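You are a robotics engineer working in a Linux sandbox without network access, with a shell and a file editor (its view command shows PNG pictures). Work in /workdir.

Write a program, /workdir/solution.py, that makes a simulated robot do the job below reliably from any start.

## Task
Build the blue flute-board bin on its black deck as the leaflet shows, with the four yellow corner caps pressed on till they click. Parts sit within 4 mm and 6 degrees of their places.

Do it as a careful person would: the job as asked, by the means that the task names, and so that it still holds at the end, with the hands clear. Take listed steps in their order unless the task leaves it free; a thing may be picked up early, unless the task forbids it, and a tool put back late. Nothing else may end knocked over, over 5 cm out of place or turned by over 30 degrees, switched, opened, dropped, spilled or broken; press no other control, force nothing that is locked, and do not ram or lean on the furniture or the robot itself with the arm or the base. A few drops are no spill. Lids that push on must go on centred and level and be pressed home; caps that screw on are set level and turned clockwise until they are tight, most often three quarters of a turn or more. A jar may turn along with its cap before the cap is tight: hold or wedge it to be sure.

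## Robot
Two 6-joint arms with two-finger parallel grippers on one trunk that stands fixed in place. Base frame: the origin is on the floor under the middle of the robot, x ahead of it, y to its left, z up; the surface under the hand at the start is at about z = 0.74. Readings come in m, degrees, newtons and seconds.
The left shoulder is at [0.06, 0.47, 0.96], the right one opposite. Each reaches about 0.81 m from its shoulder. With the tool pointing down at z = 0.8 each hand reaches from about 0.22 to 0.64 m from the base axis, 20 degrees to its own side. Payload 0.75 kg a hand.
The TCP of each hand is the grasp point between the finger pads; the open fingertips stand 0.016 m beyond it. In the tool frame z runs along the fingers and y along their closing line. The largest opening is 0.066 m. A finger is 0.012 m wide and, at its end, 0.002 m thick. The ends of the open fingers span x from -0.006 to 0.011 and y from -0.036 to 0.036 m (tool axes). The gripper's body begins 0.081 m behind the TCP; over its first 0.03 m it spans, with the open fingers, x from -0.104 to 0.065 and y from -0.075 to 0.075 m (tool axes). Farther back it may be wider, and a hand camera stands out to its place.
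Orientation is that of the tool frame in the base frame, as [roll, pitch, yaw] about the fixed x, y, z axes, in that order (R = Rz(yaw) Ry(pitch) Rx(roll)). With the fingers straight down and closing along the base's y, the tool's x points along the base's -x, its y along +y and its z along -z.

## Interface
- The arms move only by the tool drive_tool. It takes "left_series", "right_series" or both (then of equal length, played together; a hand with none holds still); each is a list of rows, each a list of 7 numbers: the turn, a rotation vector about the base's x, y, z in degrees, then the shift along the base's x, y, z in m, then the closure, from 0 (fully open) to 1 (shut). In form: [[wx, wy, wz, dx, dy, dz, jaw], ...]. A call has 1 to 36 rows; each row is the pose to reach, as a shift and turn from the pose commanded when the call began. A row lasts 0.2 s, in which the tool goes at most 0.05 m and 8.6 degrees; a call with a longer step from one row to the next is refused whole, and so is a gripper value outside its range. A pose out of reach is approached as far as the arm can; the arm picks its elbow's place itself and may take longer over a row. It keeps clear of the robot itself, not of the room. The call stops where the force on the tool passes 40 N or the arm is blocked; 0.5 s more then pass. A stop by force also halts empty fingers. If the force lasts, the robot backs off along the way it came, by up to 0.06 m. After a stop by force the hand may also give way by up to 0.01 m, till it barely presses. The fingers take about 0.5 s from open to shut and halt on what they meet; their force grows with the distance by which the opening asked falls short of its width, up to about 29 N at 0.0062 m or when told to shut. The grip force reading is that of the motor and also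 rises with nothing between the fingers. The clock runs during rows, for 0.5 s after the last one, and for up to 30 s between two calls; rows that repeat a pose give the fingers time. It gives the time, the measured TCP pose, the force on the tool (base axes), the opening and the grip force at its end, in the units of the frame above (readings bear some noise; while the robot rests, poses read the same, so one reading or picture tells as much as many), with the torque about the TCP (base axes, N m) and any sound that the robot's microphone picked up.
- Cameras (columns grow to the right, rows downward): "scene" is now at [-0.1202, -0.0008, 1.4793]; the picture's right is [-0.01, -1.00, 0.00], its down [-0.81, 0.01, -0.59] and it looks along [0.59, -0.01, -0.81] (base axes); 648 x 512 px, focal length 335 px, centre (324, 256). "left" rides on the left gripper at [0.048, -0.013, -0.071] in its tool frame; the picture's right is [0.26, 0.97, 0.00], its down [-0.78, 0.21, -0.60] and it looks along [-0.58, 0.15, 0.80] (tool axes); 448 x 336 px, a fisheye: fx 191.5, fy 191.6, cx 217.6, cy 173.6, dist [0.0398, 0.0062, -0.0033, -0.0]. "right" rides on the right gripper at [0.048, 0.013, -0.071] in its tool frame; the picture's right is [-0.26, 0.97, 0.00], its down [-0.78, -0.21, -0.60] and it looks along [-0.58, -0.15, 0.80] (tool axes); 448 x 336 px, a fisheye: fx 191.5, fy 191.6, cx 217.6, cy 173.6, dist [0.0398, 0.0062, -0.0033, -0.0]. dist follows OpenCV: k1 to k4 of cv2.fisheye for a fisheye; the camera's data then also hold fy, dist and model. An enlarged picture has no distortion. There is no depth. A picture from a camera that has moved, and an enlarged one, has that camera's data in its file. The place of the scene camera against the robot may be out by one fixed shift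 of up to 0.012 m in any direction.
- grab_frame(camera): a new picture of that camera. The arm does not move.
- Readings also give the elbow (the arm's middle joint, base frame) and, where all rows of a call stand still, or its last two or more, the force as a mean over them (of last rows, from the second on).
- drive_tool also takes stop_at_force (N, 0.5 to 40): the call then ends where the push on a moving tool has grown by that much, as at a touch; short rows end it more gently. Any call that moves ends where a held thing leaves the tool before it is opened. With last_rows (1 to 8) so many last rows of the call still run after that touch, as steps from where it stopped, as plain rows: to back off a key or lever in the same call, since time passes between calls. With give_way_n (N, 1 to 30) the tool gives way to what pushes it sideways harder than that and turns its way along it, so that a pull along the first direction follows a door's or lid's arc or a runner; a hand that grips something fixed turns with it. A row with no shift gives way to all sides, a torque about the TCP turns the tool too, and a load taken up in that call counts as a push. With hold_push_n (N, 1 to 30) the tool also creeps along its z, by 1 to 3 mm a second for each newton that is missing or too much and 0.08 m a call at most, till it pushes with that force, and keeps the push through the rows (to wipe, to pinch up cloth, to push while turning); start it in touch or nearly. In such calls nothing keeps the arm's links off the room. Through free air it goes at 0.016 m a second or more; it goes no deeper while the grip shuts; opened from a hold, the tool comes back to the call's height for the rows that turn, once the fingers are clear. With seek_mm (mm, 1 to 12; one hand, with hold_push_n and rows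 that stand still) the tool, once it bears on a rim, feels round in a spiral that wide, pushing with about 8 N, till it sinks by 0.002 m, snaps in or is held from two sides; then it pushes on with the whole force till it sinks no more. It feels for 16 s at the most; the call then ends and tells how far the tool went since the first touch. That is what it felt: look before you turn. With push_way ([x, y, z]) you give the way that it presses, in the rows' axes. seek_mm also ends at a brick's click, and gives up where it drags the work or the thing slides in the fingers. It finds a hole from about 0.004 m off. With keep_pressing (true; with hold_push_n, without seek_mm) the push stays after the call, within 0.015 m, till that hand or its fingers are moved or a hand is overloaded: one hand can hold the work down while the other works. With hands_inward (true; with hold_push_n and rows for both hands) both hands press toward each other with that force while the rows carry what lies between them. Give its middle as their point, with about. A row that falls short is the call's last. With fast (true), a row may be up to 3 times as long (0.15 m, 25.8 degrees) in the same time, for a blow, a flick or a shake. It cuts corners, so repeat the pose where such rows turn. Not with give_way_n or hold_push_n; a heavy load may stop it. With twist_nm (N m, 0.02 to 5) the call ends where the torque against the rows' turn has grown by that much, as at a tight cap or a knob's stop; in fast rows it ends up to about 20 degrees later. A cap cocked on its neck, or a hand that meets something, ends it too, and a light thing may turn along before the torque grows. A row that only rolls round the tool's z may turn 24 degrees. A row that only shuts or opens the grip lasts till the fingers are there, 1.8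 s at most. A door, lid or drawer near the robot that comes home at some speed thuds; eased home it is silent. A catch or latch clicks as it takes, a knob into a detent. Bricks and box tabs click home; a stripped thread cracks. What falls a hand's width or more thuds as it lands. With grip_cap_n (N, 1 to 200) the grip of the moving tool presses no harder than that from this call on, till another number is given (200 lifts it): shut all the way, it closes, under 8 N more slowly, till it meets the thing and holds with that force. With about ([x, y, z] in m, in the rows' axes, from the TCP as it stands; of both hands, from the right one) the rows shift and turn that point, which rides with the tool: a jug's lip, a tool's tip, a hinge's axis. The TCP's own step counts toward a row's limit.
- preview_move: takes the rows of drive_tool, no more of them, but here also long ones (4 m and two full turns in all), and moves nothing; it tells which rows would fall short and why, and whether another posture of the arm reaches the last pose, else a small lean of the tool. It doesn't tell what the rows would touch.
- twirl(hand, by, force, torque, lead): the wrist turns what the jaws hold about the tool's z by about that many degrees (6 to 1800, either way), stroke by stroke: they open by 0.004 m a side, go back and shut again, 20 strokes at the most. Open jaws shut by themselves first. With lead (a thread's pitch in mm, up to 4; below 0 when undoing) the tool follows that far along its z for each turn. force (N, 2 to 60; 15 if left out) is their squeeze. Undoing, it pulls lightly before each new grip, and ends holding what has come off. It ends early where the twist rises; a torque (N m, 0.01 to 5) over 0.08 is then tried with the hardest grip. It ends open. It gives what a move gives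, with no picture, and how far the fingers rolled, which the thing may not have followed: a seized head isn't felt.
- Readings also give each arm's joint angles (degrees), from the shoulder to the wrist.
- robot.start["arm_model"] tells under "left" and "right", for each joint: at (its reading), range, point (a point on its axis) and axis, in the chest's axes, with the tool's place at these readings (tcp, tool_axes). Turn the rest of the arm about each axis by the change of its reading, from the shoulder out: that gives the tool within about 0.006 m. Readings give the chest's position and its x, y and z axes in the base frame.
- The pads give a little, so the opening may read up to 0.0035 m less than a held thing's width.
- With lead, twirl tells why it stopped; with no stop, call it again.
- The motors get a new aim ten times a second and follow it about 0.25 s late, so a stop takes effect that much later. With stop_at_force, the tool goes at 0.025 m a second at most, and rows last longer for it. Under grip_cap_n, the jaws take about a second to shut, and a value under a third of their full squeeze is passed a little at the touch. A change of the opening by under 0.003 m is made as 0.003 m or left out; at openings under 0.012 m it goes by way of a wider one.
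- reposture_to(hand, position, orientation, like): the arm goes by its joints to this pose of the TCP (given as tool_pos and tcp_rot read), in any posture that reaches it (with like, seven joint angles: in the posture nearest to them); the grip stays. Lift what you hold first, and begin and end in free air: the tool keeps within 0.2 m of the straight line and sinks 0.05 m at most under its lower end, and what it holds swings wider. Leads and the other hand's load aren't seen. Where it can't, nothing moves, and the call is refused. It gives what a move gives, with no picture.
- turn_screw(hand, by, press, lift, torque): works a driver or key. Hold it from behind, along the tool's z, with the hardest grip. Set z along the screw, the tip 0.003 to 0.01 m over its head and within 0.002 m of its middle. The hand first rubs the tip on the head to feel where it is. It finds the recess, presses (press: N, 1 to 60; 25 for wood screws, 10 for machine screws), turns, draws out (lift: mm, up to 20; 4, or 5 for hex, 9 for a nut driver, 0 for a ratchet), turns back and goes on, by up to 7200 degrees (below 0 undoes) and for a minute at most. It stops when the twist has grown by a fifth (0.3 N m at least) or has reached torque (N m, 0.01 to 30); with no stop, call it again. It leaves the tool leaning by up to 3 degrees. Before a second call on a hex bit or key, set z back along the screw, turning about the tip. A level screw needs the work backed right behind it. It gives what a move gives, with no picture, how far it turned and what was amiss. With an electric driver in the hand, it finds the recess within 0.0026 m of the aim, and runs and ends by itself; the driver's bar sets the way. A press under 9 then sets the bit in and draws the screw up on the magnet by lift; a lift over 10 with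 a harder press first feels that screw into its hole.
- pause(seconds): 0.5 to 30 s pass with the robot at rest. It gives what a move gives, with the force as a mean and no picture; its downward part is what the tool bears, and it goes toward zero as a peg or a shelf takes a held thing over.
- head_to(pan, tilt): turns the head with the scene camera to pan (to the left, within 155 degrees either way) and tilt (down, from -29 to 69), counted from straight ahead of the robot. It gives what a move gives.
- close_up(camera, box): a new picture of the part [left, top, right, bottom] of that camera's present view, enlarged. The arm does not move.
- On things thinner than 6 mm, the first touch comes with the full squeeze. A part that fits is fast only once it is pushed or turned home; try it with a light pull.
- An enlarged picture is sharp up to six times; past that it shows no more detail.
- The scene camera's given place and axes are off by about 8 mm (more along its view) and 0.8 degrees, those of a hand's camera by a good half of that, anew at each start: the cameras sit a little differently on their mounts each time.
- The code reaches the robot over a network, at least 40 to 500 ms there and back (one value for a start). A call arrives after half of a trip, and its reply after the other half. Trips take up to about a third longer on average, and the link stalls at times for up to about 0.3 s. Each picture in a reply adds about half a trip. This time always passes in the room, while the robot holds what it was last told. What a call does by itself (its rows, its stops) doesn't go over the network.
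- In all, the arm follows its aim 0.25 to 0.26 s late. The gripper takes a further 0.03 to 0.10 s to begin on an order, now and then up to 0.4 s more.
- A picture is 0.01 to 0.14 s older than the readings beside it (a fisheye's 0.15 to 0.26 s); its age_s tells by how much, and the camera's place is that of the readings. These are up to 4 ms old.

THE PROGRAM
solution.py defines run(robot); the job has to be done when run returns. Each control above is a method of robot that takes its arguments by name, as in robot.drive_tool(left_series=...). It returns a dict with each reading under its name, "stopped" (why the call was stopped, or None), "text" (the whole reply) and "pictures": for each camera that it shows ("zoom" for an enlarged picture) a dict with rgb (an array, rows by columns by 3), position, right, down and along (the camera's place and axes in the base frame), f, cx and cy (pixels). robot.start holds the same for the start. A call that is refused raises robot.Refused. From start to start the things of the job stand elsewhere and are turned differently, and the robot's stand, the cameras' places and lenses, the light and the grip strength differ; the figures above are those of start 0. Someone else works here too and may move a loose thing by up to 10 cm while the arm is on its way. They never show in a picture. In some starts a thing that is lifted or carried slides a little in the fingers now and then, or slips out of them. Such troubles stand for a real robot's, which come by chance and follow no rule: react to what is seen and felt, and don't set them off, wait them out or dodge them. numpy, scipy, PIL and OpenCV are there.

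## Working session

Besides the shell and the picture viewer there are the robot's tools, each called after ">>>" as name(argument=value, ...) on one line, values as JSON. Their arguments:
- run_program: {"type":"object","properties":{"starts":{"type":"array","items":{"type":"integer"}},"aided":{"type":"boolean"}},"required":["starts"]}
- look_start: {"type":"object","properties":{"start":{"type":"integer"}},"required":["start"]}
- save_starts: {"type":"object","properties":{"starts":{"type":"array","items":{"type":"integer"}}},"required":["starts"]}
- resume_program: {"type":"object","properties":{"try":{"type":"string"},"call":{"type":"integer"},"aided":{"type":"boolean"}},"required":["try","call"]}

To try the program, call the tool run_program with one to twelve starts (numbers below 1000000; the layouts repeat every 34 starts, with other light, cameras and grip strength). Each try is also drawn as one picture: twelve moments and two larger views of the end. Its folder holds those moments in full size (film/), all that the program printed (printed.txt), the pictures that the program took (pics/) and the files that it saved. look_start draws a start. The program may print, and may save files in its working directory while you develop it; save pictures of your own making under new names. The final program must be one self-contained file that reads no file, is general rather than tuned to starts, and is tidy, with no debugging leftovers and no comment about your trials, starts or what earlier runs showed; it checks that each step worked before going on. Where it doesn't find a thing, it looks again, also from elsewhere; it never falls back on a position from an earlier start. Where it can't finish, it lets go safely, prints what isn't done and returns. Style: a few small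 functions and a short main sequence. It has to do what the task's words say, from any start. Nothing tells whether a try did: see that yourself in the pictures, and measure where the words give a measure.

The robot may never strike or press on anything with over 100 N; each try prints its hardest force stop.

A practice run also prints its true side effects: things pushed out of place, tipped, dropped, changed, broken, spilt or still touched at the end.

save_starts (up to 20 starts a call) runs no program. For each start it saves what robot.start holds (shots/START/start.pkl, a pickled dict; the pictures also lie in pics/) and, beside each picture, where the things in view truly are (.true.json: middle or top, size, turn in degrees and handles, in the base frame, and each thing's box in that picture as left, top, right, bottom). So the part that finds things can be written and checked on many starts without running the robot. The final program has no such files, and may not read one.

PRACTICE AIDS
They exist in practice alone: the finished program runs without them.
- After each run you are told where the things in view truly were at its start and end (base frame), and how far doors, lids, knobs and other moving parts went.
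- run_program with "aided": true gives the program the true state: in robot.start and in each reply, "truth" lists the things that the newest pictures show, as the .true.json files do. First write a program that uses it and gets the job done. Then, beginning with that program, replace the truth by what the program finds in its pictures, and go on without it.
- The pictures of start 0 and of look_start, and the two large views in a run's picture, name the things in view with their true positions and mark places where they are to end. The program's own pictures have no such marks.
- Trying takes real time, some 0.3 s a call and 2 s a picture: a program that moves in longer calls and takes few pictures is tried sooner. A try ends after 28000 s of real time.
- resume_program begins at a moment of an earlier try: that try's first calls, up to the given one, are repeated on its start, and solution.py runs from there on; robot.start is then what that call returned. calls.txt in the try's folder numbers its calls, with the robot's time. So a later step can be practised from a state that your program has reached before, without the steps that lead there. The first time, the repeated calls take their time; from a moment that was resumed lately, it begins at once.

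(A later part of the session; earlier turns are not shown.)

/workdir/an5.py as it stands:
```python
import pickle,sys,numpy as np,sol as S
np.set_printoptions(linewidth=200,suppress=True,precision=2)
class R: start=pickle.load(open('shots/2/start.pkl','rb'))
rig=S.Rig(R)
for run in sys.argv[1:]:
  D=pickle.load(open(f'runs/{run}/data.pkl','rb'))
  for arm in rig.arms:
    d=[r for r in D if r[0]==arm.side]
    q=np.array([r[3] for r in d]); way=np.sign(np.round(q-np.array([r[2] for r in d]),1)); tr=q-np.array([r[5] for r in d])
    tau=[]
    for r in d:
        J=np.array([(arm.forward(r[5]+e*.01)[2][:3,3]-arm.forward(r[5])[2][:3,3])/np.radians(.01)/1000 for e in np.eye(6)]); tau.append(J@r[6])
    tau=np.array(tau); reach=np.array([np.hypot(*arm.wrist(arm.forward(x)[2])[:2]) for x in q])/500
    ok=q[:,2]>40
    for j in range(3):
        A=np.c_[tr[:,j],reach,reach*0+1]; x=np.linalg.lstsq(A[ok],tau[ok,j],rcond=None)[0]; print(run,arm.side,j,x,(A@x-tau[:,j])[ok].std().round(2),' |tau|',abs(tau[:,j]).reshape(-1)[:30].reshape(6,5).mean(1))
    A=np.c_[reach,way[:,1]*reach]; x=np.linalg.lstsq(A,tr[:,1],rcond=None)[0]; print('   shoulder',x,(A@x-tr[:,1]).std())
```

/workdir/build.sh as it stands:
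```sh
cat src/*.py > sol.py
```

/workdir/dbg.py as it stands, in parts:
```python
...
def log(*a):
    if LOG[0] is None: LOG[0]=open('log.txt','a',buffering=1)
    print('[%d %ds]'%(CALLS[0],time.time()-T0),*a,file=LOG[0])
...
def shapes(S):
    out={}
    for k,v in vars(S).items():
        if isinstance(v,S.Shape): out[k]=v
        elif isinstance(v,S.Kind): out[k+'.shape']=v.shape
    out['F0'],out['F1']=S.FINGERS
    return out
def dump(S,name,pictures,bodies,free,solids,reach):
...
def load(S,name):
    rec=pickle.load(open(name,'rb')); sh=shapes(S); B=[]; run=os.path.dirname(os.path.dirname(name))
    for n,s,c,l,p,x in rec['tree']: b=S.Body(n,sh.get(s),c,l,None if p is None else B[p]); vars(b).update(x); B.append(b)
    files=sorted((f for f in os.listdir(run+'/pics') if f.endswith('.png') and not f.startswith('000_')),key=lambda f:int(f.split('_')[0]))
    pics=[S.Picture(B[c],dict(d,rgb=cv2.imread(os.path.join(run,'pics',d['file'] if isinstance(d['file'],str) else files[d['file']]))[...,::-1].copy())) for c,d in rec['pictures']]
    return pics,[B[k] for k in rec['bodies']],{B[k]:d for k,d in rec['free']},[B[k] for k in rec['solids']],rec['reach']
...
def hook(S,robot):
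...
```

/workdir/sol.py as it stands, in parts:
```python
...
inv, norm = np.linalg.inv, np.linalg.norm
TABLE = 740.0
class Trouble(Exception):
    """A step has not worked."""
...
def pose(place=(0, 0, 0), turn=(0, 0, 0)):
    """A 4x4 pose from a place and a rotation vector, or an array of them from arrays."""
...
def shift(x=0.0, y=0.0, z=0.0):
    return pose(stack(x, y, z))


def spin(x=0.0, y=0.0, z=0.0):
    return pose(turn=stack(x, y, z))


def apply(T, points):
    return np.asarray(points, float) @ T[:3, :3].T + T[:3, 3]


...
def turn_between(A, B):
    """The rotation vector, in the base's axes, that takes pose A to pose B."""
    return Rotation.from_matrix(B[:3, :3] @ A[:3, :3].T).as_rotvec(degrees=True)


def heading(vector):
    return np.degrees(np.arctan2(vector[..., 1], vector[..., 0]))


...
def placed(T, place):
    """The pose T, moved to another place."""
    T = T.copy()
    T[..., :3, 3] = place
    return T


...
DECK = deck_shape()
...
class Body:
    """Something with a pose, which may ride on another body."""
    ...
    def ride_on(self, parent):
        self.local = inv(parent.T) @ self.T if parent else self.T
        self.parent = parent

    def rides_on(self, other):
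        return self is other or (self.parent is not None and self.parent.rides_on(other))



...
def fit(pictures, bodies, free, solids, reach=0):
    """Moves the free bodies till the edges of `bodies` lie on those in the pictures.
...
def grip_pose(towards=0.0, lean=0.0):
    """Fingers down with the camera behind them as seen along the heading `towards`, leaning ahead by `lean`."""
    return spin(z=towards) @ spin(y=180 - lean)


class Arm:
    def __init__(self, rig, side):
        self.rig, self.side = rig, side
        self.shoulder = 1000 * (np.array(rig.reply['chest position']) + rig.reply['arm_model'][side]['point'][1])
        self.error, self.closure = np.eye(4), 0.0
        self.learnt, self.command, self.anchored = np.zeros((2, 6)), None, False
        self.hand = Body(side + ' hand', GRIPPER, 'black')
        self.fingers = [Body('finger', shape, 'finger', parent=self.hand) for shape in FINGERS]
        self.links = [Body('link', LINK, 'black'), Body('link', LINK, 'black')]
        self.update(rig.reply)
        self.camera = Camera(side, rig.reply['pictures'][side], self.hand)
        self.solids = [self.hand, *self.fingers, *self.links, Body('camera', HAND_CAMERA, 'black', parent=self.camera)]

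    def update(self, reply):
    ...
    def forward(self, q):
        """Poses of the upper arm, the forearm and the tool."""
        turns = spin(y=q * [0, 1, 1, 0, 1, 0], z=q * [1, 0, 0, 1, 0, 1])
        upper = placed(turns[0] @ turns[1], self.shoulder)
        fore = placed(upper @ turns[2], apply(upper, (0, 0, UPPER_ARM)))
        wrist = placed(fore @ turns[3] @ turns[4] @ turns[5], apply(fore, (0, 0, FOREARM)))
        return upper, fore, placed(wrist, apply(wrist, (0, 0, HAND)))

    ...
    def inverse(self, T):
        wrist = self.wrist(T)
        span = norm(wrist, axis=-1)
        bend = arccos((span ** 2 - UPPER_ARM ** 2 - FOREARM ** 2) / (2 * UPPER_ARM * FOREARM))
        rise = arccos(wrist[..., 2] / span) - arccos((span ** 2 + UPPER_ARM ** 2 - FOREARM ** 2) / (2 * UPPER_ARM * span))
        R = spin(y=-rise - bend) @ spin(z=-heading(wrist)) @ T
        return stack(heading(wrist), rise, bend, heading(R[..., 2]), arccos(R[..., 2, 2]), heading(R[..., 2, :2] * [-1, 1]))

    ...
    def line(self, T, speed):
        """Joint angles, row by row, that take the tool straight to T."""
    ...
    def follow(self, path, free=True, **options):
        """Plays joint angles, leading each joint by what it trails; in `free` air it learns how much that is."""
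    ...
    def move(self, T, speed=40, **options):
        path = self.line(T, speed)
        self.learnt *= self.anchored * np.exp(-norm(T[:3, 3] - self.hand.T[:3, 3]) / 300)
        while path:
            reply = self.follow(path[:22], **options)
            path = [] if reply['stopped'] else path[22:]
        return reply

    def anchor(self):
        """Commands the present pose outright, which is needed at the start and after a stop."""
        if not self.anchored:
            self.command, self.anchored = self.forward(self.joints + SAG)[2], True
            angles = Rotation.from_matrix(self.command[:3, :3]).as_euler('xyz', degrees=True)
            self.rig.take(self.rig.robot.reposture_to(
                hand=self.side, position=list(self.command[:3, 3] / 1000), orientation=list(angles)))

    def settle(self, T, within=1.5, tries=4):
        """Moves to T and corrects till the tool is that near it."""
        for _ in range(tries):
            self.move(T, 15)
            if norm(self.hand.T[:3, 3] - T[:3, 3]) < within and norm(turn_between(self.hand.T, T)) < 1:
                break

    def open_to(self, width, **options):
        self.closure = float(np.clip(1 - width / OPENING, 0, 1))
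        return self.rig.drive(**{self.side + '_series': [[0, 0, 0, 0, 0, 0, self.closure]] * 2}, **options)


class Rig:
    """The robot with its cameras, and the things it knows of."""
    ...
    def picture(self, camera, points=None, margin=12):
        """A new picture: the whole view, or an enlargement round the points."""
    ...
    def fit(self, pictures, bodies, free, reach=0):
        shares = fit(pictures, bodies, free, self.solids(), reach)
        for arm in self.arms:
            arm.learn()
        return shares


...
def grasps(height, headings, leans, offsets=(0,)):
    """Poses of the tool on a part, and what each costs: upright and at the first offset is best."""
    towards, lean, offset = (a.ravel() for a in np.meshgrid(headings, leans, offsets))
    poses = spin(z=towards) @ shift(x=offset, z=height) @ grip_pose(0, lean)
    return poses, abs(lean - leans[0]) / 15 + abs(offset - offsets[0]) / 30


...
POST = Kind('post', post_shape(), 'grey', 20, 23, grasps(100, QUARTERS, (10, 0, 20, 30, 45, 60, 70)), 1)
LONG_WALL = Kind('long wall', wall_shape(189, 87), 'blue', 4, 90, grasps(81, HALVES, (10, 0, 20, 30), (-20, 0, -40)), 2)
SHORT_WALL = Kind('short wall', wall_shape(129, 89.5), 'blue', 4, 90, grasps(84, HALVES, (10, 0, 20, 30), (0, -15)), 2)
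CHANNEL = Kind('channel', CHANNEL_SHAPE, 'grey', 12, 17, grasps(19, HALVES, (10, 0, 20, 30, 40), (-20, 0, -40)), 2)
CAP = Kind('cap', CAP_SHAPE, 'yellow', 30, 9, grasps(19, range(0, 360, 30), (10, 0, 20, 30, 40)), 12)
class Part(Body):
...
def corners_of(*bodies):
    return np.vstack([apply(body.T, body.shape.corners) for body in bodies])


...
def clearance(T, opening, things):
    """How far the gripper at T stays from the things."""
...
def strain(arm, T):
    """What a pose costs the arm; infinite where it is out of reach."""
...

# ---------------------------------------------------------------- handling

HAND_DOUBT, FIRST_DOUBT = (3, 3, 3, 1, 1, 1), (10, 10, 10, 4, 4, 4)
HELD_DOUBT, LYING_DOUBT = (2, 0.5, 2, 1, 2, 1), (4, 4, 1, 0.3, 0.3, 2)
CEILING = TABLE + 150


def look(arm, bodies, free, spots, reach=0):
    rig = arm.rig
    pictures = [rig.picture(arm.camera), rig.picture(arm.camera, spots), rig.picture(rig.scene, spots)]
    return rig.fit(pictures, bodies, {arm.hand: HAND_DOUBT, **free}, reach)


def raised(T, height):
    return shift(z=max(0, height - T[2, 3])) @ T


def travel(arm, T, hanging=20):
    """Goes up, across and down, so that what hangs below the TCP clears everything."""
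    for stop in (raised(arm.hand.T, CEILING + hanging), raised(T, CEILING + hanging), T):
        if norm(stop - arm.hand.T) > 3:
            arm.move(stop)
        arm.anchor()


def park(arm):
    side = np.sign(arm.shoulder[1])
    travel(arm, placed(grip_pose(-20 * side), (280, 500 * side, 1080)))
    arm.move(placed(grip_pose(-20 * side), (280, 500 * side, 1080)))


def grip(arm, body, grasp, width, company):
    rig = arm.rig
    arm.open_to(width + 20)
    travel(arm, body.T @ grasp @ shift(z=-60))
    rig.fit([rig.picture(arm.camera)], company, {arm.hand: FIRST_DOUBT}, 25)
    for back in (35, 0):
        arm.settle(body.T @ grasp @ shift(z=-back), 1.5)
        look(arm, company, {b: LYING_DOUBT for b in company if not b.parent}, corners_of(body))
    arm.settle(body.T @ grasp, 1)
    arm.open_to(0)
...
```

```bash
cd /workdir && python an5.py 015_start2 015_start5; sed -n 1,200p runs/015_start2/log.txt | grep -E "^\[.*\] right" | cut -c1-220 | head -22
```

```text
015_start2 left 0 [-0.28 -0.03  0.06] 0.46  |tau| [0.22 0.4  0.54 0.54 0.31 0.42]
015_start2 left 1 [-0.64  2.48 -2.47] 1.34  |tau| [1.07 1.28 1.9  1.93 2.18 2.57]
015_start2 left 2 [-5.15 -0.24 -1.17] 1.66  |tau| [2.19 2.78 3.2  3.68 3.56 4.03]
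   shoulder [-1.54  1.2 ] 0.20935453169905233
015_start2 right 0 [ 0.02 -0.04  0.  ] 0.44  |tau| [0.1  0.28 0.58 0.79 0.47 0.39]
015_start2 right 1 [-0.65  2.1  -2.15] 1.62  |tau| [0.96 1.72 2.13 1.33 1.07 2.63]
015_start2 right 2 [-5.7  -1.52 -0.56] 2.57  |tau| [2.17 3.59 3.94 3.04 3.44 4.07]
   shoulder [-1.41  1.11] 0.22515043917638664
015_start5 left 0 [-0.17 -0.48  0.46] 0.45  |tau| [0.27 0.2  0.69 0.58 0.51 0.31]
015_start5 left 1 [-0.7   1.04 -1.35] 0.99  |tau| [0.93 1.09 1.22 1.67 0.95 1.11]
015_start5 left 2 [-7.58 -0.14 -2.36] 1.19  |tau| [1.82 2.46 2.59 3.33 2.76 2.76]
   shoulder [-1.56  1.26] 0.15920470280651816
015_start5 right 0 [-0.94 -0.76  0.69] 0.5  |tau| [0.27 0.47 0.54 0.64 0.15 0.32]
015_start5 right 1 [-0.47  1.91 -1.86] 1.29  |tau| [1.18 1.37 1.25 2.29 2.18 2.67]
015_start5 right 2 [-6.55 -0.71 -1.93] 1.31  |tau| [2.52 3.23 2.68 4.87 3.66 4.12]
   shoulder [-1.55  1.3 ] 0.19361821440973176
[35 35s] right 14 3.5s q [15. 12. 97. -0. 71.  0.] step [  2.7   6.7   9.8  -0.  -16.5   7.7] trail [ 0.22 -0.09  0.09  0.   -0.3   0.42] [1.9 0.1 3.9]
[36 35s] right 5 1.8s q [ 17.  15. 100.   2.  73.   2.] step [2.  3.5 2.5 2.  2.  2. ] trail [ 0.29 -0.1   0.26  0.08  0.    0.19] [1.9 0.1 3.3]
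[37 36s] right 5 1.8s q [15. 12. 97.  0. 71.  0.] step [-2.  -3.5 -2.5 -2.  -2.  -2. ] trail [-0.1  -1.65 -0.86  0.   -0.19  0.  ] [ 0.9  0.3 -4.9]
[38 37s] right 5 1.8s q [ 17.   8. 100.  -2.  73.  -2.] step [ 2.  -3.5  2.5 -2.   2.  -2. ] trail [ 0.12 -1.66  0.23 -0.12  0.1  -0.24] [10.2  2.6 -0.1]
[39 38s] right 5 1.7s q [15. 12. 97.  0. 71.  0.] step [-2.   3.5 -2.5  2.  -2.   2. ] trail [-0.27 -0.15 -0.67  0.22 -0.37  0.15] [-10.1  -2.5  -1.7]
[40 40s] right 14 3.6s q [ 15.  32.  69.   7.  71. -42.] step [ -0.   20.5 -28.6   6.8   0.6 -41.8] trail [-0.19 -0.45 -0.56  0.23  0.04 -0.26] [-14.1  -3.4  -4.1]
[41 41s] right 5 1.8s q [ 17.  36.  71.   9.  73. -40.] step [2.  3.5 2.5 2.  2.  2. ] trail [ 0.18 -0.24 -0.03  0.37  0.17  0.27] [3.8 0.9 5.5]
[42 42s] right 5 1.8s q [ 15.  32.  69.   7.  71. -42.] step [-2.  -3.5 -2.5 -2.  -2.  -2. ] trail [-0.06 -2.41 -0.8  -0.15 -0.3   0.  ] [-0.7  0.4 -5.5]
[43 43s] right 5 1.8s q [ 17.  29.  71.   5.  73. -44.] step [ 2.  -3.5  2.5 -2.   2.  -2. ] trail [ 0.15 -2.34  0.04  0.05  0.24 -0.38] [14.6  4.7  0.3]
[44 43s] right 5 1.7s q [ 15.  32.  69.   7.  71. -42.] step [-2.   3.5 -2.5  2.  -2.   2. ] trail [-0.09 -0.38 -0.54  0.15 -0.68  0.25] [-12.9  -4.7  -2.1]
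[45 45s] right 14 3.6s q [ 15.  47.  45. -21.  66.  45.] step [ -0.   14.5 -23.9 -27.4  -5.4  86.5] trail [-0.09 -0.29 -1.   -0.28 -0.31  0.34] [-17.7  -4.1  -4.2]
[46 46s] right 5 1.8s q [ 17.  50.  47. -19.  68.  47.] step [2.  3.5 2.5 2.  2.  2. ] trail [ 0.09  0.13 -0.91  0.17  0.69  0.02] [3.8 0.5 4.1]
[47 47s] right 5 1.7s q [ 15.  47.  45. -21.  66.  45.] step [-2.  -3.5 -2.5 -2.  -2.  -2. ] trail [-0.26 -2.61 -0.93 -0.01 -0.11 -0.42] [-2.3 -0.3 -6. ]
[48 48s] right 5 1.8s q [ 17.  43.  47. -23.  68.  43.] step [ 2.  -3.5  2.5 -2.   2.  -2. ] trail [ 0.05 -2.69 -0.02 -0.32  0.15 -0.32] [20.8  5.8  2.2]
[49 49s] right 5 1.8s q [ 15.  47.  45. -21.  66.  45.] step [-2.   3.5 -2.5  2.  -2.   2. ] trail [-0.22 -0.61 -0.37  0.1  -0.71  0.16] [-18.8  -4.2  -3. ]
[50 51s] right 14 3.5s q [ 15.  53.  34.   9.  88. -60.] step [   0.     6.3  -11.3   29.3   22.3 -104.6] trail [-0.1  -0.14 -1.15  0.34  0.48 -0.32] [-20.2  -5.2  -5.2]
[51 52s] right 5 1.8s q [ 17.  57.  36.  11.  90. -58.] step [2.  3.5 2.5 2.  2.  2. ] trail [ 0.17 -0.72  0.12  0.03 -0.07 -0.09] [-8.5 -2.2  1. ]
[52 53s] right 5 1.8s q [ 15.  53.  34.   9.  88. -60.] step [-2.  -3.5 -2.5 -2.  -2.  -2. ] trail [-0.16 -2.64 -0.96  0.   -0.13 -0.27] [ 1.1 -1.1 -4.2]
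[53 54s] right 5 1.7s q [ 17.  50.  36.   7.  90. -62.] step [ 2.  -3.5  2.5 -2.   2.  -2. ] trail [ 0.13 -2.45 -0.56 -0.18  0.63 -0.2 ] [22.   5.8  1.7]
[54 54s] right 5 1.8s q [ 15.  53.  34.   9.  88. -60.] step [-2.   3.5 -2.5  2.  -2.   2. ] trail [-0.1  -0.96  0.26  0.15 -0.64 -0.01] [-10.9  -1.8  -0.2]
[55 56s] right 14 3.6s q [15. 58. 25. -0. 52.  0.] step [ -0.    4.9  -9.1  -8.7 -35.8  59.9] trail [-0.09 -0.45 -0.85 -0.05 -0.3   0.18] [-22.3  -5.6  -4.2]
[56 57s] right 5 1.7s q [17. 62. 27.  2. 54.  2.] step [2.  3.5 2.5 2.  2.  2. ] trail [ 0.2  -0.24 -0.77  0.04  0.35  0.  ] [-6.5 -1.5  0.6]
```

```bash
cd /workdir && python - <<'E'
import re
p='src/c_arms.py'; s=open(p).read()
s=s.replace("""        self.fingers = [Body(""","""        self.grip = Body('grip', parent=self.hand)
        self.fingers = [Body(""")
open(p,'w').write(s)
p='src/e_handling.py'; s=open(p).read()
s=s[:s.index("# ---------------------------------------------------------------- handling")]
s+='''# ---------------------------------------------------------------- handling

HAND_DOUBT, FIRST_DOUBT, MOUNT_DOUBT = (3, 3, 3, 1, 1, 1), (10, 10, 10, 4, 4, 4), (4, 4, 8, 0.5, 0.5, 0.5)
HELD_DOUBT, LYING_DOUBT, SEATED_DOUBT = (2, 0.3, 2, 0.5, 2, 0.5), (4, 4, 0.5, 0.2, 0.2, 2), (0.3, 0.3, 1, 0.5, 0.5, 0.5)
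CEILING = TABLE + 150


def calibrate(arm):
    """Finds how the hand's camera sits from the fingers in its picture, over a background that shows them."""
    nominal = arm.camera.local
    arm.anchor()
    for step in (0, 60, 60, 60):
        arm.move(shift(x=step / 2, y=-step) @ arm.hand.T)
        if min(arm.rig.fit([arm.rig.picture(arm.camera)], arm.fingers, {arm.camera: MOUNT_DOUBT}, 12).values()) > 0.5:
            return
        arm.camera.local = nominal


def look(arm, bodies, spots, reach=0):
    rig = arm.rig
    pictures = [rig.picture(arm.camera), rig.picture(arm.camera, spots), rig.picture(rig.scene, spots)]
    free = {b: SEATED_DOUBT if b.parent else LYING_DOUBT for b in bodies if b.parent is not arm.grip}
    return rig.fit(pictures, bodies, {arm.hand: HAND_DOUBT, arm.grip: HELD_DOUBT, **free}, reach)


def raised(T, height):
    return shift(z=max(0, height - T[2, 3])) @ T


def travel(arm, T, hanging=20):
    """Goes up, across and down, so that what hangs below the TCP clears everything."""
    for stop in (raised(arm.hand.T, CEILING + hanging), raised(T, CEILING + hanging), T):
        if norm(stop - arm.hand.T) > 3:
            arm.move(stop)
        arm.anchor()


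def park(arm):
    side = np.sign(arm.shoulder[1])
    travel(arm, placed(grip_pose(-20 * side), (280, 500 * side, 1080)))


def grip(arm, body, grasp, width, company):
    rig = arm.rig
    arm.open_to(width + 20)
    travel(arm, body.T @ grasp @ shift(z=-60))
    rig.fit([rig.picture(arm.camera)], company, {arm.hand: FIRST_DOUBT}, 25)
    for back in (35, 0):
        arm.settle(body.T @ grasp @ shift(z=-back), 1.5)
        look(arm, company, corners_of(body))
    arm.settle(body.T @ grasp, 1)
    arm.open_to(0)
    arm.grip.local = np.eye(4)
    if abs(arm.opening - width + 1) > 2.5:
        raise Trouble(f'the {body.name} is not between the fingers')


def let_go(arm, width):
    arm.open_to(width + 16)
    arm.move(arm.hand.T @ shift(z=-45), 12)
'''
open(p,'w').write(s)
E
sh build.sh
cat > xp.py <<'E'
"""experiment helpers"""
import sys,os,pickle,glob; sys.path.insert(0,'/workdir')
import numpy as np, sol as S, dbg
from sol import *
from dbg import log
def v6(T): return np.r_[T[:3,3],turn_between(np.eye(4),T)].round(2)
KINDS={'bin deck':None,'grooved':POST,'long bin':LONG_WALL,'short bin':SHORT_WALL,'edge chan':CHANNEL,'corner cap':CAP}
START=int(os.getcwd().split('start')[-1].split('_')[0]) if 'start' in os.getcwd() else None
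def from_truth(rig,truth):
    out={}
    for t in truth:
        for k,kind in KINDS.items():
            if t['name'].startswith(k):
                T=pose((t['centre'][0]*1000,t['centre'][1]*1000,t['foot_top_z'][0]*1000),(0,0,t['yaw'])); b=Part(kind,T) if kind else Body('deck',DECK,'black',T); n=b.name
                out.setdefault(n,[]).append(b); rig.things.append(b)
    return out
def begin(robot):
    robot=dbg.hook(S,robot); rig=Rig(robot)
    for a in rig.arms: calibrate(a)
    return robot,rig
def truth(rig):
    rig.picture(rig.scene); return rig.robot.truth
def show_truth(rig,*names):
    for t in truth(rig):
        if any(n in t['name'] for n in names): log('   truth',t['name'][:14],t['centre'],t['yaw'],t.get('tilt'),t['foot_top_z'])
def keep(rig): dbg.keep(S,rig)
def resume(robot,run,call): return dbg.resume(S,robot,run,call)
E
cat >> dbg.py <<'E'
def named(S):
    out=shapes(S); out.update({k:v for k,v in vars(S).items() if isinstance(v,S.Kind)}); return out
def keep(S,rig):
    names={id(v):k for k,v in named(S).items()}; names[id(rig.robot)]='robot'
    class Pk(pickle.Pickler):
        def persistent_id(s,o): return names.get(id(o))
    Pk(open('state_%d.pkl'%CALLS[0],'wb')).dump(rig); log('kept')
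def resume(S,robot,run,call):
    import glob
    robot=hook(S,robot); CALLS[0]=call; names=named(S); names['robot']=robot
    class Un(pickle.Unpickler):
        def persistent_load(s,k): return names[k]
    rig=Un(open(glob.glob('/workdir/runs/%s*/state_%d.pkl'%(run,call))[0],'rb')).load()
    return robot,rig
E
cat > ex1.py <<'E'
from xp import *
def best(arm,part,seat,deck,rig):
    k=part.kind; out=[]
    for tw in k.twins:
        c=k.costs+strain(arm,part.T@k.grasps)+strain(arm,deck.T@seat@tw@shift(z=k.entry)@k.grasps)
        out+=[(v,i,tw) for i,v in enumerate(c) if v<99]
    others=[b for b in rig.things if b is not part]
    for v,i,tw in sorted(out,key=lambda r:r[0]):
        g=k.grasps[i]
        if min(clearance(part.T@g,k.width+20,others),clearance(deck.T@seat@tw@g,k.width+16,others))>3:
            log('way',v,v6(g)); return g,seat@tw
    raise Trouble('no way')
def pick(arm,part,g,company):
    grip(arm,part,g,part.kind.width,company); log('opening',arm.opening)
    part.ride_on(arm.grip); arm.move(shift(z=45)@arm.hand.T,10)
    look(arm,[part],corners_of(part),6)
def insert(arm,part,seat,deck,tol=1,off=(0,0),over=12):
    rig=arm.rig; k=part.kind; built=[b for b in rig.things if b.rides_on(deck)]
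    goal=lambda h:deck.T@seat@shift(*off,z=h)@inv(part.T)@arm.hand.T
    def measure(tag,r=0):
        sh=look(arm,built+[part],np.vstack([apply(part.T,k.foot),apply(deck.T@seat@shift(z=k.entry),k.foot)]),r)
        log(tag,'in seat',v6(inv(deck.T@seat)@part.T),'grip',v6(arm.grip.local),'F',arm.force)
        return apply(inv(deck.T@seat@shift(*off))@part.T,k.foot)-k.foot
    travel(arm,goal(k.entry+35),100)
    rig.fit([rig.picture(arm.camera)],built,{arm.hand:FIRST_DOUBT},20)
    measure('high',6)
    for n in range(7):
        arm.move(goal(k.entry+20),15); arm.move(goal(k.entry+4),2)
        if abs(measure('hover')[:,:2]).max()>tol: continue
        arm.move(goal(k.entry-10),2,free=False)
        if measure('entered')[:,2].max()<k.entry-4: break
    else: raise Trouble('no entry')
    if k.entry>40: arm.move(goal(20),5,free=False); measure('half')
    arm.move(goal(-over),5,free=False); measure('home')
    part.ride_on(deck); let_go(arm,k.width)
    look(arm,built+[part],corners_of(part)); log('released',v6(inv(seat)@part.local))
    show_truth(rig,'deck',k.name[:4])
def drag(arm,deck,handle,g,width,goals):
    rig=arm.rig; built=[b for b in rig.things if b.rides_on(deck)]
    grip(arm,handle,g,width,built); held=inv(deck.T)@arm.hand.T
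    for T in goals:
        arm.move(T@held,10,free=False); log('dragged F',arm.force)
    T=arm.hand.T@inv(held); deck.local=pose((*T[:2,3],TABLE),(0,0,heading(T[:3,0])))
    look(arm,built,corners_of(deck),10); log('deck',v6(deck.T),'handle',v6(handle.local))
    let_go(arm,width)
    look(arm,built,corners_of(deck)); log('deck',v6(deck.T),'handle',v6(handle.local)); show_truth(rig,'deck','post')
def things(rig,name): return [b for b in rig.things if b.name==name]
E
cat > solution.py <<'E'
import sys; sys.path.insert(0,'/workdir')
from ex1 import *
def stiffness(rig):
    R=rig.right; data=[]; R.open_to(0)
    for place,lean in [((400,-430),0),((560,-430),10),((640,-430),30)]:
        T=placed(grip_pose(7,lean),(*place,790)); travel(R,T)
        for z in (770,760,750,740,730,720,710):
            r=R.follow(R.line(placed(T,(*place,z)),3),free=False); R.open_to(0)
            data.append((R.inverse(R.command),R.joints,R.force,rig.reply['right_moment'])); log(z,v6(R.reading),R.inverse(R.command)-R.joints,R.force,rig.reply['right_moment'])
            if r['stopped'] or norm(R.force)>32: break
        R.move(T)
    pickle.dump(data,open('data.pkl','wb'))
def run(robot):
    robot,rig=begin(robot); R,L=rig.right,rig.left
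    park(L); park(R)
    if START==17: return stiffness(rig)
    W=from_truth(rig,truth(rig)); deck=W['deck'][0]; posts=sorted(W['post'],key=lambda b:-b.T[1,3])
    rig.fit([rig.picture(rig.scene,corners_of(deck,*posts)),rig.picture(rig.scene,corners_of(deck,*W['long wall'],*W['short wall']))],rig.things,{rig.scene:(10,10,10,1,1,1)},20)
    for post,seat in [(posts[0],shift(-100,70,5.3)@spin(z=-90)),(posts[1],shift(-100,-70,5.3))]:
        g,seat=best(R,post,seat,deck,rig); pick(R,post,g,[p for p in posts if not p.parent]); insert(R,post,seat,deck)
    keep(rig)
    post=posts[0]; c=POST.costs+strain(R,post.T@POST.grasps)+strain(R,pose((430,70,740),(0,0,25))@post.local@POST.grasps); log(c)
    drag(R,deck,post,POST.grasps[c.argmin()],20,[pose((440,45,740),(0,0,55)),pose((430,70,740),(0,0,25))])
    park(R); keep(rig)
    walls=sorted(W['short wall'],key=lambda b:b.T[0,3]); wall=walls[0]
    g,seat=best(L,wall,shift(-100,0,27.5)@spin(z=90),deck,rig); pick(L,wall,g,walls+W['long wall']); keep(rig)
    insert(L,wall,seat,deck,0.8)
    park(L); keep(rig)
E
```

```text
(no output)
```

>>> run_program(starts=[2,17], aided=true)

```text
start 2: the program ran to its end; ended at 176 s after 213 calls; force stops 0; side effects: none; picture: runs/016_start2/film.png
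truly, at the start (base frame, m): bin deck middle [0.449, 0.019, 0.754], turned 85.0 degrees; grooved corner post middle [0.48, -0.224, 0.806], turned -119.0 degrees; grooved corner post middle [0.454, -0.272, 0.806], turned -29.0 degrees; grooved corner post middle [0.427, -0.32, 0.806], turned -119.0 degrees; grooved corner post middle [0.4, -0.368, 0.806], turned -29.0 degrees; long bin wall middle [0.485, 0.31, 0.791], turned -58.0 degrees; edge channel middle [0.621, -0.188, 0.748], turned -91.0 degrees; long bin wall middle [0.527, 0.337, 0.791], turned -58.0 degrees; edge channel middle [0.241, -0.347, 0.748], turned 97.0 degrees; short bin wall middle [0.358, 0.23, 0.793], turned -58.0 degrees; short bin wall middle [0.401, 0.256, 0.793], turned -58.0 degrees; short bin wall middle [0.443, 0.283, 0.793], turned -58.0 degrees; corner cap middle [0.548, -0.147, 0.748], turned -173.0 degrees; corner cap middle [0.225, -0.071, 0.748], turned -163.0 degrees; corner cap middle [0.289, -0.131, 0.748], turned 161.0 degrees; corner cap middle [0.37, -0.141, 0.748], turned -24.0 degrees
truly, at the end (base frame, m): bin deck middle [0.427, 0.07, 0.754], turned 25.0 degrees; grooved corner post middle [0.307, 0.091, 0.806], turned -65.0 degrees; grooved corner post middle [0.367, -0.036, 0.806], turned 25.0 degrees; grooved corner post middle [0.427, -0.32, 0.806], turned -119.0 degrees; grooved corner post middle [0.4, -0.368, 0.806], turned -29.0 degrees; long bin wall middle [0.485, 0.31, 0.791], turned -58.0 degrees; edge channel middle [0.621, -0.188, 0.748], turned -91.0 degrees; long bin wall middle [0.527, 0.337, 0.791], turned -58.0 degrees; edge channel middle [0.241, -0.347, 0.748], turned 97.0 degrees; short bin wall middle [0.337, 0.027, 0.813], turned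 -64.0 degrees; short bin wall middle [0.4, 0.256, 0.793], turned -58.0 degrees; short bin wall middle [0.443, 0.283, 0.793], turned -58.0 degrees; corner cap middle [0.548, -0.147, 0.748], turned -173.0 degrees; corner cap middle [0.225, -0.071, 0.748], turned -163.0 degrees; corner cap middle [0.289, -0.131, 0.748], turned 161.0 degrees; corner cap middle [0.37, -0.141, 0.748], turned -24.0 degrees

start 17: the program ran to its end; ended at 64 s after 47 calls; force stops 2, the hardest at 49 N; side effects: none; picture: runs/016_start17/film.png
truly, at the start (base frame, m): bin deck middle [0.43, 0.222, 0.754], turned -179.0 degrees; grooved corner post middle [0.494, 0.042, 0.806], turned -101.0 degrees; grooved corner post middle [0.484, -0.012, 0.806], turned -11.0 degrees; grooved corner post middle [0.474, -0.066, 0.806], turned -101.0 degrees; grooved corner post middle [0.463, -0.12, 0.806], turned -11.0 degrees; long bin wall middle [0.5, 0.444, 0.791], turned -94.0 degrees; edge channel middle [0.605, -0.088, 0.748], turned -82.0 degrees; long bin wall middle [0.549, 0.44, 0.791], turned -94.0 degrees; edge channel middle [0.312, 0.002, 0.748], turned -161.0 degrees; short bin wall middle [0.35, 0.455, 0.793], turned -94.0 degrees; short bin wall middle [0.4, 0.451, 0.793], turned -94.0 degrees; short bin wall middle [0.45, 0.448, 0.793], turned -94.0 degrees; corner cap middle [0.283, 0.087, 0.748], turned -158.0 degrees; corner cap middle [0.626, 0.12, 0.748], turned 37.0 degrees; corner cap middle [0.379, -0.283, 0.748], turned 153.0 degrees; corner cap middle [0.233, -0.116, 0.748], turned 154.0 degrees
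truly, at the end (base frame, m): bin deck middle [0.43, 0.222, 0.754], turned -179.0 degrees; grooved corner post middle [0.494, 0.042, 0.806], turned -101.0 degrees; grooved corner post middle [0.484, -0.012, 0.806], turned -11.0 degrees; grooved corner post middle [0.474, -0.066, 0.806], turned -101.0 degrees; grooved corner post middle [0.463, -0.12, 0.806], turned -11.0 degrees; long bin wall middle [0.5, 0.444, 0.791], turned -94.0 degrees; edge channel middle [0.605, -0.088, 0.748], turned -82.0 degrees; long bin wall middle [0.549, 0.44, 0.791], turned -94.0 degrees; edge channel middle [0.312, 0.002, 0.748], turned -161.0 degrees; short bin wall middle [0.35, 0.455, 0.793], turned -94.0 degrees; short bin wall middle [0.4, 0.451, 0.793], turned -94.0 degrees; short bin wall middle [0.45, 0.448, 0.793], turned -94.0 degrees; corner cap middle [0.283, 0.087, 0.748], turned -158.0 degrees; corner cap middle [0.626, 0.12, 0.748], turned 37.0 degrees; corner cap middle [0.379, -0.283, 0.748], turned 153.0 degrees; corner cap middle [0.233, -0.116, 0.748], turned 154.0 degrees
```

```bash
cd /workdir && grep -v "fit#" runs/016_start2/log.txt | cut -c1-200; grep "fit#" runs/016_start2/log.txt | sed -n '1,5p;34,60p' | cut -c1-200; cat runs/016_start17/log.txt | cut -c1-220
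```

```text
[11 7s] way 0.0 [   0.      0.    100.   -122.05  122.05   10.68]
[31 20s] opening 19.3
[42 32s] high in seat [ 0.74 -4.16 52.62 -0.73 -0.09 -0.8 ] grip [ 0.67  0.98 -1.01  0.61 -0.82  0.36] F [1.9 2.6 4.8]
[47 38s] hover in seat [ 0.39 -0.36 25.68 -0.28 -0.34 -0.01] grip [ 0.69  0.97 -1.06  0.56 -0.78  0.48] F [2.8 1.8 3.8]
[51 42s] entered in seat [-0.22 -0.54 13.7  -0.15  0.22  0.02] grip [ 0.49  0.95 -0.76  0.58 -0.47  0.5 ] F [1.8 1.7 4.7]
[55 46s] home in seat [ 0.03 -0.61  1.87 -1.43  0.35 -0.38] grip [ 0.12  1.05 -1.2   0.01  2.1   0.93] F [ 3.3  3.2 20.4]
[60 50s] released [-0.02 -0.45  1.55 -0.26 -0.08 -0.27]
[61 50s]    truth bin deck [0.45, 0.022, 0.754] 84.0 0 [0.74, 0.768]
[61 50s]    truth grooved corner [0.371, -0.071, 0.806] -6.0 0 [0.746, 0.867]
[61 50s]    truth grooved corner [0.454, -0.272, 0.806] -29.0 0 [0.746, 0.867]
[61 50s]    truth grooved corner [0.427, -0.32, 0.806] -119.0 0 [0.746, 0.867]
[61 50s]    truth grooved corner [0.4, -0.368, 0.806] -29.0 0 [0.746, 0.867]
[61 50s] way 0.5094463544196316 [  0.   0. 100.   0. 170.   0.]
[80 63s] opening 19.0
[91 76s] high in seat [-1.44 -1.87 48.94 -0.33  0.79 -2.41] grip [ 0.45  1.32 -0.48  0.87 -0.93 -0.09] F [-8.5 -5.7  0.1]
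[96 80s] hover in seat [-1.84  1.   24.93  0.27  0.45  0.34] grip [ 0.4   1.32 -0.45  0.88 -0.91 -0.09] F [-3.6 -3.2  2. ]
[101 85s] hover in seat [ 1.24  1.73 26.51  0.07 -0.28  0.3 ] grip [ 0.47  1.35 -0.55  0.84 -0.94 -0.06] F [5.1 3.5 4.3]
[106 90s] hover in seat [-1.09 -0.86 28.35 -0.16  0.25 -0.27] grip [ 0.46  1.31 -0.51  0.8  -0.95  0.08] F [4.9 1.8 3.4]
[111 95s] hover in seat [ 0.7  -0.36 27.64 -0.21 -0.21 -0.13] grip [ 0.48  1.3  -0.56  0.78 -0.96  0.09] F [3.8 4.  4.1]
[115 99s] entered in seat [-0.53  0.29 11.1   0.36  0.22  0.12] grip [ 0.44  1.34 -0.4   0.76 -0.83  0.1 ] F [-4.2 -2.9  2.6]
[119 102s] home in seat [ 0.1  -0.35  0.88  0.15  0.18 -0.91] grip [-0.18  1.03 -0.04  0.28  0.17  0.94] F [ 8.   4.1 17.9]
[124 106s] released [-0.14 -0.13  0.83  0.12  0.17 -0.07]
[125 106s]    truth bin deck [0.451, 0.023, 0.754] 84.0 0 [0.74, 0.768]
[125 106s]    truth grooved corner [0.371, -0.07, 0.806] -6.0 0 [0.746, 0.867]
[125 106s]    truth grooved corner [0.511, -0.084, 0.806] 85.0 0 [0.746, 0.867]
[125 106s]    truth grooved corner [0.427, -0.32, 0.806] -119.0 0 [0.746, 0.867]
[125 106s]    truth grooved corner [0.4, -0.368, 0.806] -29.0 0 [0.746, 0.867]
[125 106s] kept
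[125 106s] [ inf 0.96  inf  inf  inf  inf  inf  inf  inf 1.01 2.66  inf  inf 1.54 3.2   inf  inf 4.11 5.2   inf  inf 7.38  inf  inf  inf  inf  inf  inf]
[141 119s] dragged F [ -8.1 -14.5  -1. ]
[142 122s] dragged F [-10.6 -24.6  -0.2]
[145 125s] deck [426.12  72.66 739.88   0.06  -0.16  25.01] handle [-100.29   70.31    6.28    0.01   -0.14  -91.07]
[150 129s] deck [426.22  72.83 739.94   0.2   -0.27  25.06] handle [-100.48   70.25    7.19    0.13   -0.2   -91.23]
[151 130s]    truth bin deck [0.426, 0.072, 0.754] 25.0 0 [0.74, 0.768]
[151 130s]    truth grooved corner [0.306, 0.094, 0.806] -65.0 0 [0.746, 0.867]
[151 130s]    truth grooved corner [0.364, -0.033, 0.806] 25.0 0 [0.746, 0.867]
[151 130s]    truth grooved corner [0.427, -0.32, 0.806] -119.0 0 [0.746, 0.867]
[151 130s]    truth grooved corner [0.4, -0.368, 0.806] -29.0 0 [0.746, 0.867]
[154 133s] kept
[154 133s] way 0.1395317426783315 [  0.   0.  84.   0. 170.   0.]
[172 147s] opening 2.8
[176 151s] kept
[183 158s] high in seat [ -1.86  -3.02 122.09  -1.02  -0.12  -2.93] grip [ 0.26 -0.78 -0.04 -0.19  0.08 -0.11] F [-0.3 -0.6  4. ]
[188 165s] hover in seat [-1.03  0.19 93.24  0.06  0.3   0.62] grip [ 0.24 -0.82 -0.16 -0.13  0.16 -0.09] F [ 2.4 -2.1  5.1]
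[193 171s] hover in seat [-0.02  0.17 94.7  -0.14 -0.08 -0.27] grip [ 0.23 -0.83 -0.17 -0.1   0.14 -0.08] F [ 1.1 -3.4  4.9]
[197 176s] entered in seat [ 0.44  0.16 80.15 -0.09 -0.2   0.09] grip [-0.02 -0.84 -0.17 -0.1   0.02 -0.05] F [ 0.7 -2.2  5.1]
[201 183s] half in seat [ 0.55 -0.08 19.5  -0.43 -0.11  0.75] grip [ 0.2  -0.66 -0.05  0.53  0.27 -0.06] F [ 1.2 -3.9  4.4]
[205 188s] home in seat [ 0.71 -0.13  0.62 -0.13 -0.09  0.43] grip [ 0.08 -0.64  0.03  0.76  1.4  -0.36] F [ 1.3  0.4 18.1]
[210 193s] released [ 0.65 -0.13  0.61 -0.16 -0.03  0.48]
[211 194s]    truth bin deck [0.427, 0.07, 0.754] 25.0 0 [0.74, 0.768]
[211 194s]    truth short bin wall [0.337, 0.027, 0.813] -64.0 0 [0.768, 0.857]
[211 194s]    truth short bin wall [0.4, 0.256, 0.793] -58.0 0 [0.748, 0.837]
[211 194s]    truth short bin wall [0.443, 0.283, 0.793] -58.0 0 [0.748, 0.837]
[213 196s] kept
[3 1s] fit#000 0.0s finger=0.60 finger=0.64 | left[1.5 3.7 -12.2 -0.1 0.1 0.1]
[6 2s] fit#001 0.0s finger=0.61 finger=0.80 | right[-1.0 -0.8 5.5 0.1 0.1 -0.1]
[11 7s] fit#002 0.4s deck=0.85 post=0.66 post=0.48 post=0.74 post=0.68 wall=0.91 channel=0.87 wall=0.90 channel=0.87 wall=0.91 wall=0.72 wall=0.80 cap=0.65 cap=0.58 cap=0.57 cap=0.75 | scene[10.2 7.4 
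[15 10s] fit#003 0.1s post=0.59 post=0.78 post=0.69 post=0.81 | hand[1.2 5.4 -0.3 0.7 -4.2 -2.7]
[22 13s] fit#004 0.3s post=0.80 post=0.77 post=0.77 post=0.64 | hand[0.6 -1.0 -0.2 -0.3 0.3 -0.4]
[167 143s] fit#033 0.2s wall=0.93 wall=0.73 wall=0.86 wall=0.85 wall=0.56 | hand[0.4 1.1 -0.3 -0.4 0.1 -0.4] wall[-0.0 -1.4 -0.1 0.0 0.0 -0.3]
[176 151s] fit#034 0.2s wall=0.94 | hand[-1.3 -3.4 -3.0 0.4 0.0 0.6] grip[0.3 -0.5 1.0 -0.4 -0.1 -0.2]
[180 155s] fit#035 0.1s deck=0.88 post=0.73 post=0.70 | hand[3.6 -0.9 0.2 1.1 -0.8 2.5]
[183 158s] fit#036 0.5s deck=0.85 post=0.90 post=0.94 wall=0.86 | hand[-0.5 0.8 0.6 0.4 0.2 0.2] grip[-0.1 -0.3 -1.0 0.2 0.2 0.1] post[0.1 -0.0 -0.9 -0.4 0.1 0.8]
[188 165s] fit#037 0.4s deck=0.84 post=0.87 post=0.90 wall=0.86 | 
[193 171s] fit#038 0.4s deck=0.82 post=0.89 post=0.94 wall=0.87 | 
[197 176s] fit#039 0.4s deck=0.85 post=0.87 post=0.89 wall=0.86 | 
[201 183s] fit#040 0.3s deck=0.84 post=0.88 post=0.89 wall=0.89 | hand[-0.2 1.6 0.5 -0.5 0.1 -1.0] post[-0.1 -0.1 -0.0 -0.0 0.9 -0.1]
[205 188s] fit#041 0.3s deck=0.83 post=0.87 post=0.92 wall=0.89 | hand[0.1 1.1 0.2 -0.3 -0.0 -0.3] grip[-0.1 0.0 0.1 0.2 1.1 -0.3] deck[0.7 -2.3 -0.0 0.0 -0.1 0.4]
[210 193s] fit#042 0.3s deck=0.82 post=0.89 post=0.78 wall=0.88 | hand[0.1 -1.1 0.2 0.3 -0.0 0.4] post[-0.1 0.0 0.7 -0.2 -0.2 -0.0]
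[3 1s] fit#000 0.0s finger=0.76 finger=0.80 | left[1.7 -0.3 8.9 0.0 0.1 -0.8]
[6 2s] fit#001 0.0s finger=0.53 finger=0.69 | right[-6.0 -1.0 -9.0 0.0 -0.0 0.2]
[13 9s] 770 [ 401.6  -431.2   769.3   -11.14  179.64   -0.31] [-0.19 -0.27 -0.57  0.22  0.03 -0.47] [-7.  -1.   3.6] [0.03, 0.19, -0.06]
[15 10s] 760 [ 401.8  -430.    760.    -11.14  179.54   -0.3 ] [-0.04 -0.15 -0.04  0.54 -0.   -0.68] [ 0.  -1.4  4.2] [-0.06, 0.3, 0.11]
[17 12s] 750 [ 401.7  -430.    755.6   -11.29  179.43   -0.29] [-0.38  0.85 -0.17  0.55 -0.77 -0.59] [-3.1  0.2 23.5] [-0.08, 0.68, 0.05]
[18 13s]   says ['stops so far: 1, the hardest at 49 N', 'stopped in row 7 (right hand): the force on the tool passed its limit at 49 N (the readings are from after the stop); the commanded pose is now the me']
[19 14s]   says ['stops so far: 1, the hardest at 49 N']
[19 14s] 740 [ 402.2  -431.7   755.7   -11.44  179.33   -0.13] [-0.38 -1.47 -0.44 -0.55  0.06 -0.11] [-0.4 -1.1  1.6] [-0.09, 0.18, 0.07]
[20 14s]   says ['stops so far: 1, the hardest at 49 N']
[21 15s]   says ['stops so far: 1, the hardest at 49 N']
[22 15s]   says ['stops so far: 1, the hardest at 49 N']
[23 16s]   says ['stops so far: 1, the hardest at 49 N']
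[24 17s]   says ['stops so far: 1, the hardest at 49 N']
[25 18s]   says ['stops so far: 1, the hardest at 49 N']
[26 19s]   says ['stops so far: 1, the hardest at 49 N']
[26 19s] 770 [ 559.9  -430.    768.5    -9.94  169.82    0.86] [ 0.12 -0.43  0.02  0.31 -0.29 -0.32] [ 2.8 -0.7  2.6] [0.01, 0.31, -0.04]
[27 19s]   says ['stops so far: 1, the hardest at 49 N']
[28 20s]   says ['stops so far: 1, the hardest at 49 N']
[28 20s] 760 [ 558.7  -429.7   757.8    -9.95  170.02    0.84] [ 0.04 -0.43 -0.12  0.34 -0.35 -0.47] [-1.8 -1.   4. ] [0.0, 0.32, -0.02]
[29 21s]   says ['stops so far: 1, the hardest at 49 N']
[30 21s]   says ['stops so far: 1, the hardest at 49 N']
[30 21s] 750 [ 561.9  -429.6   756.4   -10.23  169.51    1.06] [-0.05  0.39 -0.59  0.08 -1.08 -0.  ] [-19.8  -0.9  14.9] [-0.11, 0.34, 0.05]
[31 22s]   says ['stops so far: 1, the hardest at 49 N']
[32 23s]   says ['stops so far: 1, the hardest at 49 N']
[32 23s] 740 [ 562.1  -429.5   756.    -10.32  169.19    0.66] [-0.17  1.73 -0.09  0.15 -1.73 -0.4 ] [-15.5  -0.1  31.2] [0.08, 0.87, -0.06]
[33 23s]   says ['stops so far: 1, the hardest at 49 N']
[34 24s]   says ['stops so far: 1, the hardest at 49 N']
[35 25s]   says ['stops so far: 1, the hardest at 49 N']
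[36 26s]   says ['stops so far: 1, the hardest at 49 N']
[37 27s]   says ['stops so far: 1, the hardest at 49 N']
[38 28s]   says ['stops so far: 1, the hardest at 49 N']
[38 28s] 770 [ 639.2  -429.8   768.4    -8.83  149.68    2.62] [ 0.13 -0.41 -0.22 -0.31 -0.05  0.14] [ 0.6 -0.7  5.1] [-0.08, 0.32, 0.07]
[39 28s]   says ['stops so far: 1, the hardest at 49 N']
[40 29s]   says ['stops so far: 1, the hardest at 49 N']
[40 29s] 760 [ 640.4  -429.5   759.2    -9.64  149.63    2.47] [ 0.12 -0.49 -0.53 -0.66 -0.35  0.81] [-9.3 -0.4  5. ] [-0.05, 0.3, 0.08]
[41 30s]   says ['stops so far: 1, the hardest at 49 N']
[42 31s]   says ['stops so far: 1, the hardest at 49 N']
[42 31s] 750 [ 643.   -429.9   756.7    -9.61  148.82    2.18] [ 0.09  0.27 -0.63 -0.41 -0.18  0.34] [-9.4  0.3 10.2] [-0.02, 0.39, 0.04]
[43 32s]   says ['stops so far: 1, the hardest at 49 N']
[44 32s]   says ['stops so far: 1, the hardest at 49 N']
[44 32s] 740 [ 646.   -430.    756.3    -8.59  148.08    2.2 ] [ 0.02  1.27 -0.68  0.92 -0.3  -1.13] [-23.8  -2.3  19. ] [0.02, 0.12, -0.03]
[45 34s]   says ['stops so far: 2, the hardest at 49 N', 'stopped in row 10 (right hand): the force on the tool passed its limit at 40 N (the readings are from after the stop); the commanded pose is now the m']
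[46 34s]   says ['stops so far: 2, the hardest at 49 N']
[46 34s] 730 [ 649.2  -429.7   756.8    -8.98  147.25    2.15] [-0.04 -1.5  -0.39  0.43 -0.04 -0.45] [ 1.3 -0.7  2.3] [0.07, 0.12, -0.06]
[47 35s]   says ['stops so far: 2, the hardest at 49 N']
```

```bash
cd /workdir && python - <<'E'
import pickle,numpy as np,sol as S
np.set_printoptions(linewidth=200,suppress=True,precision=2)
class R: start=pickle.load(open('shots/17/start.pkl','rb'))
rig=S.Rig(R); arm=rig.right
for qc,q,F,M in pickle.load(open('runs/016_start17/data.pkl','rb')):
    T=arm.forward(q)[2]; tau=[]
    for e in np.eye(6):
        B=arm.forward(q+e*.01)[2]; tau.append(((B[:3,3]-T[:3,3])/1000@F+np.radians(S.turn_between(T,B))@M)/np.radians(.01))
    print(q.round(0),'dq',qc-q,'tau',-np.array(tau))
E
```

```text
[  7.  34. 111.  -0.  35.  -0.] dq [-0.19 -0.27 -0.57  0.22  0.03 -0.47] tau [ 0.13 -0.3  -2.7  -0.06 -1.6  -0.06]
[  7.  35. 111.  -0.  34.  -0.] dq [-0.04 -0.15 -0.04  0.54 -0.   -0.68] tau [ 0.37  1.11  0.32  0.26 -0.34  0.11]
[  7.  36. 111.  -0.  33.  -0.] dq [-0.38  0.85 -0.17  0.55 -0.77 -0.59] tau [-0.24  6.77  1.78 -0.01 -1.28  0.05]
[  6.  36. 111.  -0.  33.  -1.] dq [-0.38 -1.47 -0.44 -0.55  0.06 -0.11] tau [ 0.29  0.26 -0.16  0.21 -0.29  0.07]
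[ 4. 50. 79.  1. 41. -3.] dq [ 0.12 -0.43  0.02  0.31 -0.29 -0.32] tau [ 0.5   1.52  1.44  0.06  0.32 -0.05]
[ 4. 52. 79.  1. 40. -3.] dq [ 0.04 -0.43 -0.12  0.34 -0.35 -0.47] tau [ 0.45  1.3  -0.01  0.07 -0.55 -0.03]
[ 4. 52. 79.  1. 39. -3.] dq [-0.05  0.39 -0.59  0.08 -1.08 -0.  ] tau [-0.4   3.12 -4.2   0.02 -3.72  0.06]
[ 4. 52. 79.  0. 39. -3.] dq [-0.17  1.73 -0.09  0.15 -1.73 -0.4 ] tau [-0.52 11.7   1.27 -0.3  -2.76 -0.09]
[ 3. 55. 75.  6. 20. -8.] dq [ 0.13 -0.41 -0.22 -0.31 -0.05  0.14] tau [0.36 2.74 1.56 0.11 0.29 0.08]
[ 3. 57. 74.  6. 19. -9.] dq [ 0.12 -0.49 -0.53 -0.66 -0.35  0.81] tau [-0.22  0.74 -2.11  0.08 -1.42  0.08]
[ 3. 57. 74.  6. 18. -9.] dq [ 0.09  0.27 -0.63 -0.41 -0.18  0.34] tau [-0.59  3.66 -0.51 -0.04 -0.97  0.02]
[ 3. 57. 74.  5. 17. -8.] dq [ 0.02  1.27 -0.68  0.92 -0.3  -1.13] tau [ 0.43  6.17 -2.66  0.02 -2.18 -0.04]
[ 3. 58. 74.  6. 16. -9.] dq [-0.04 -1.5  -0.39  0.43 -0.04 -0.45] tau [ 0.52  1.5   1.11 -0.07  0.35 -0.1 ]
```

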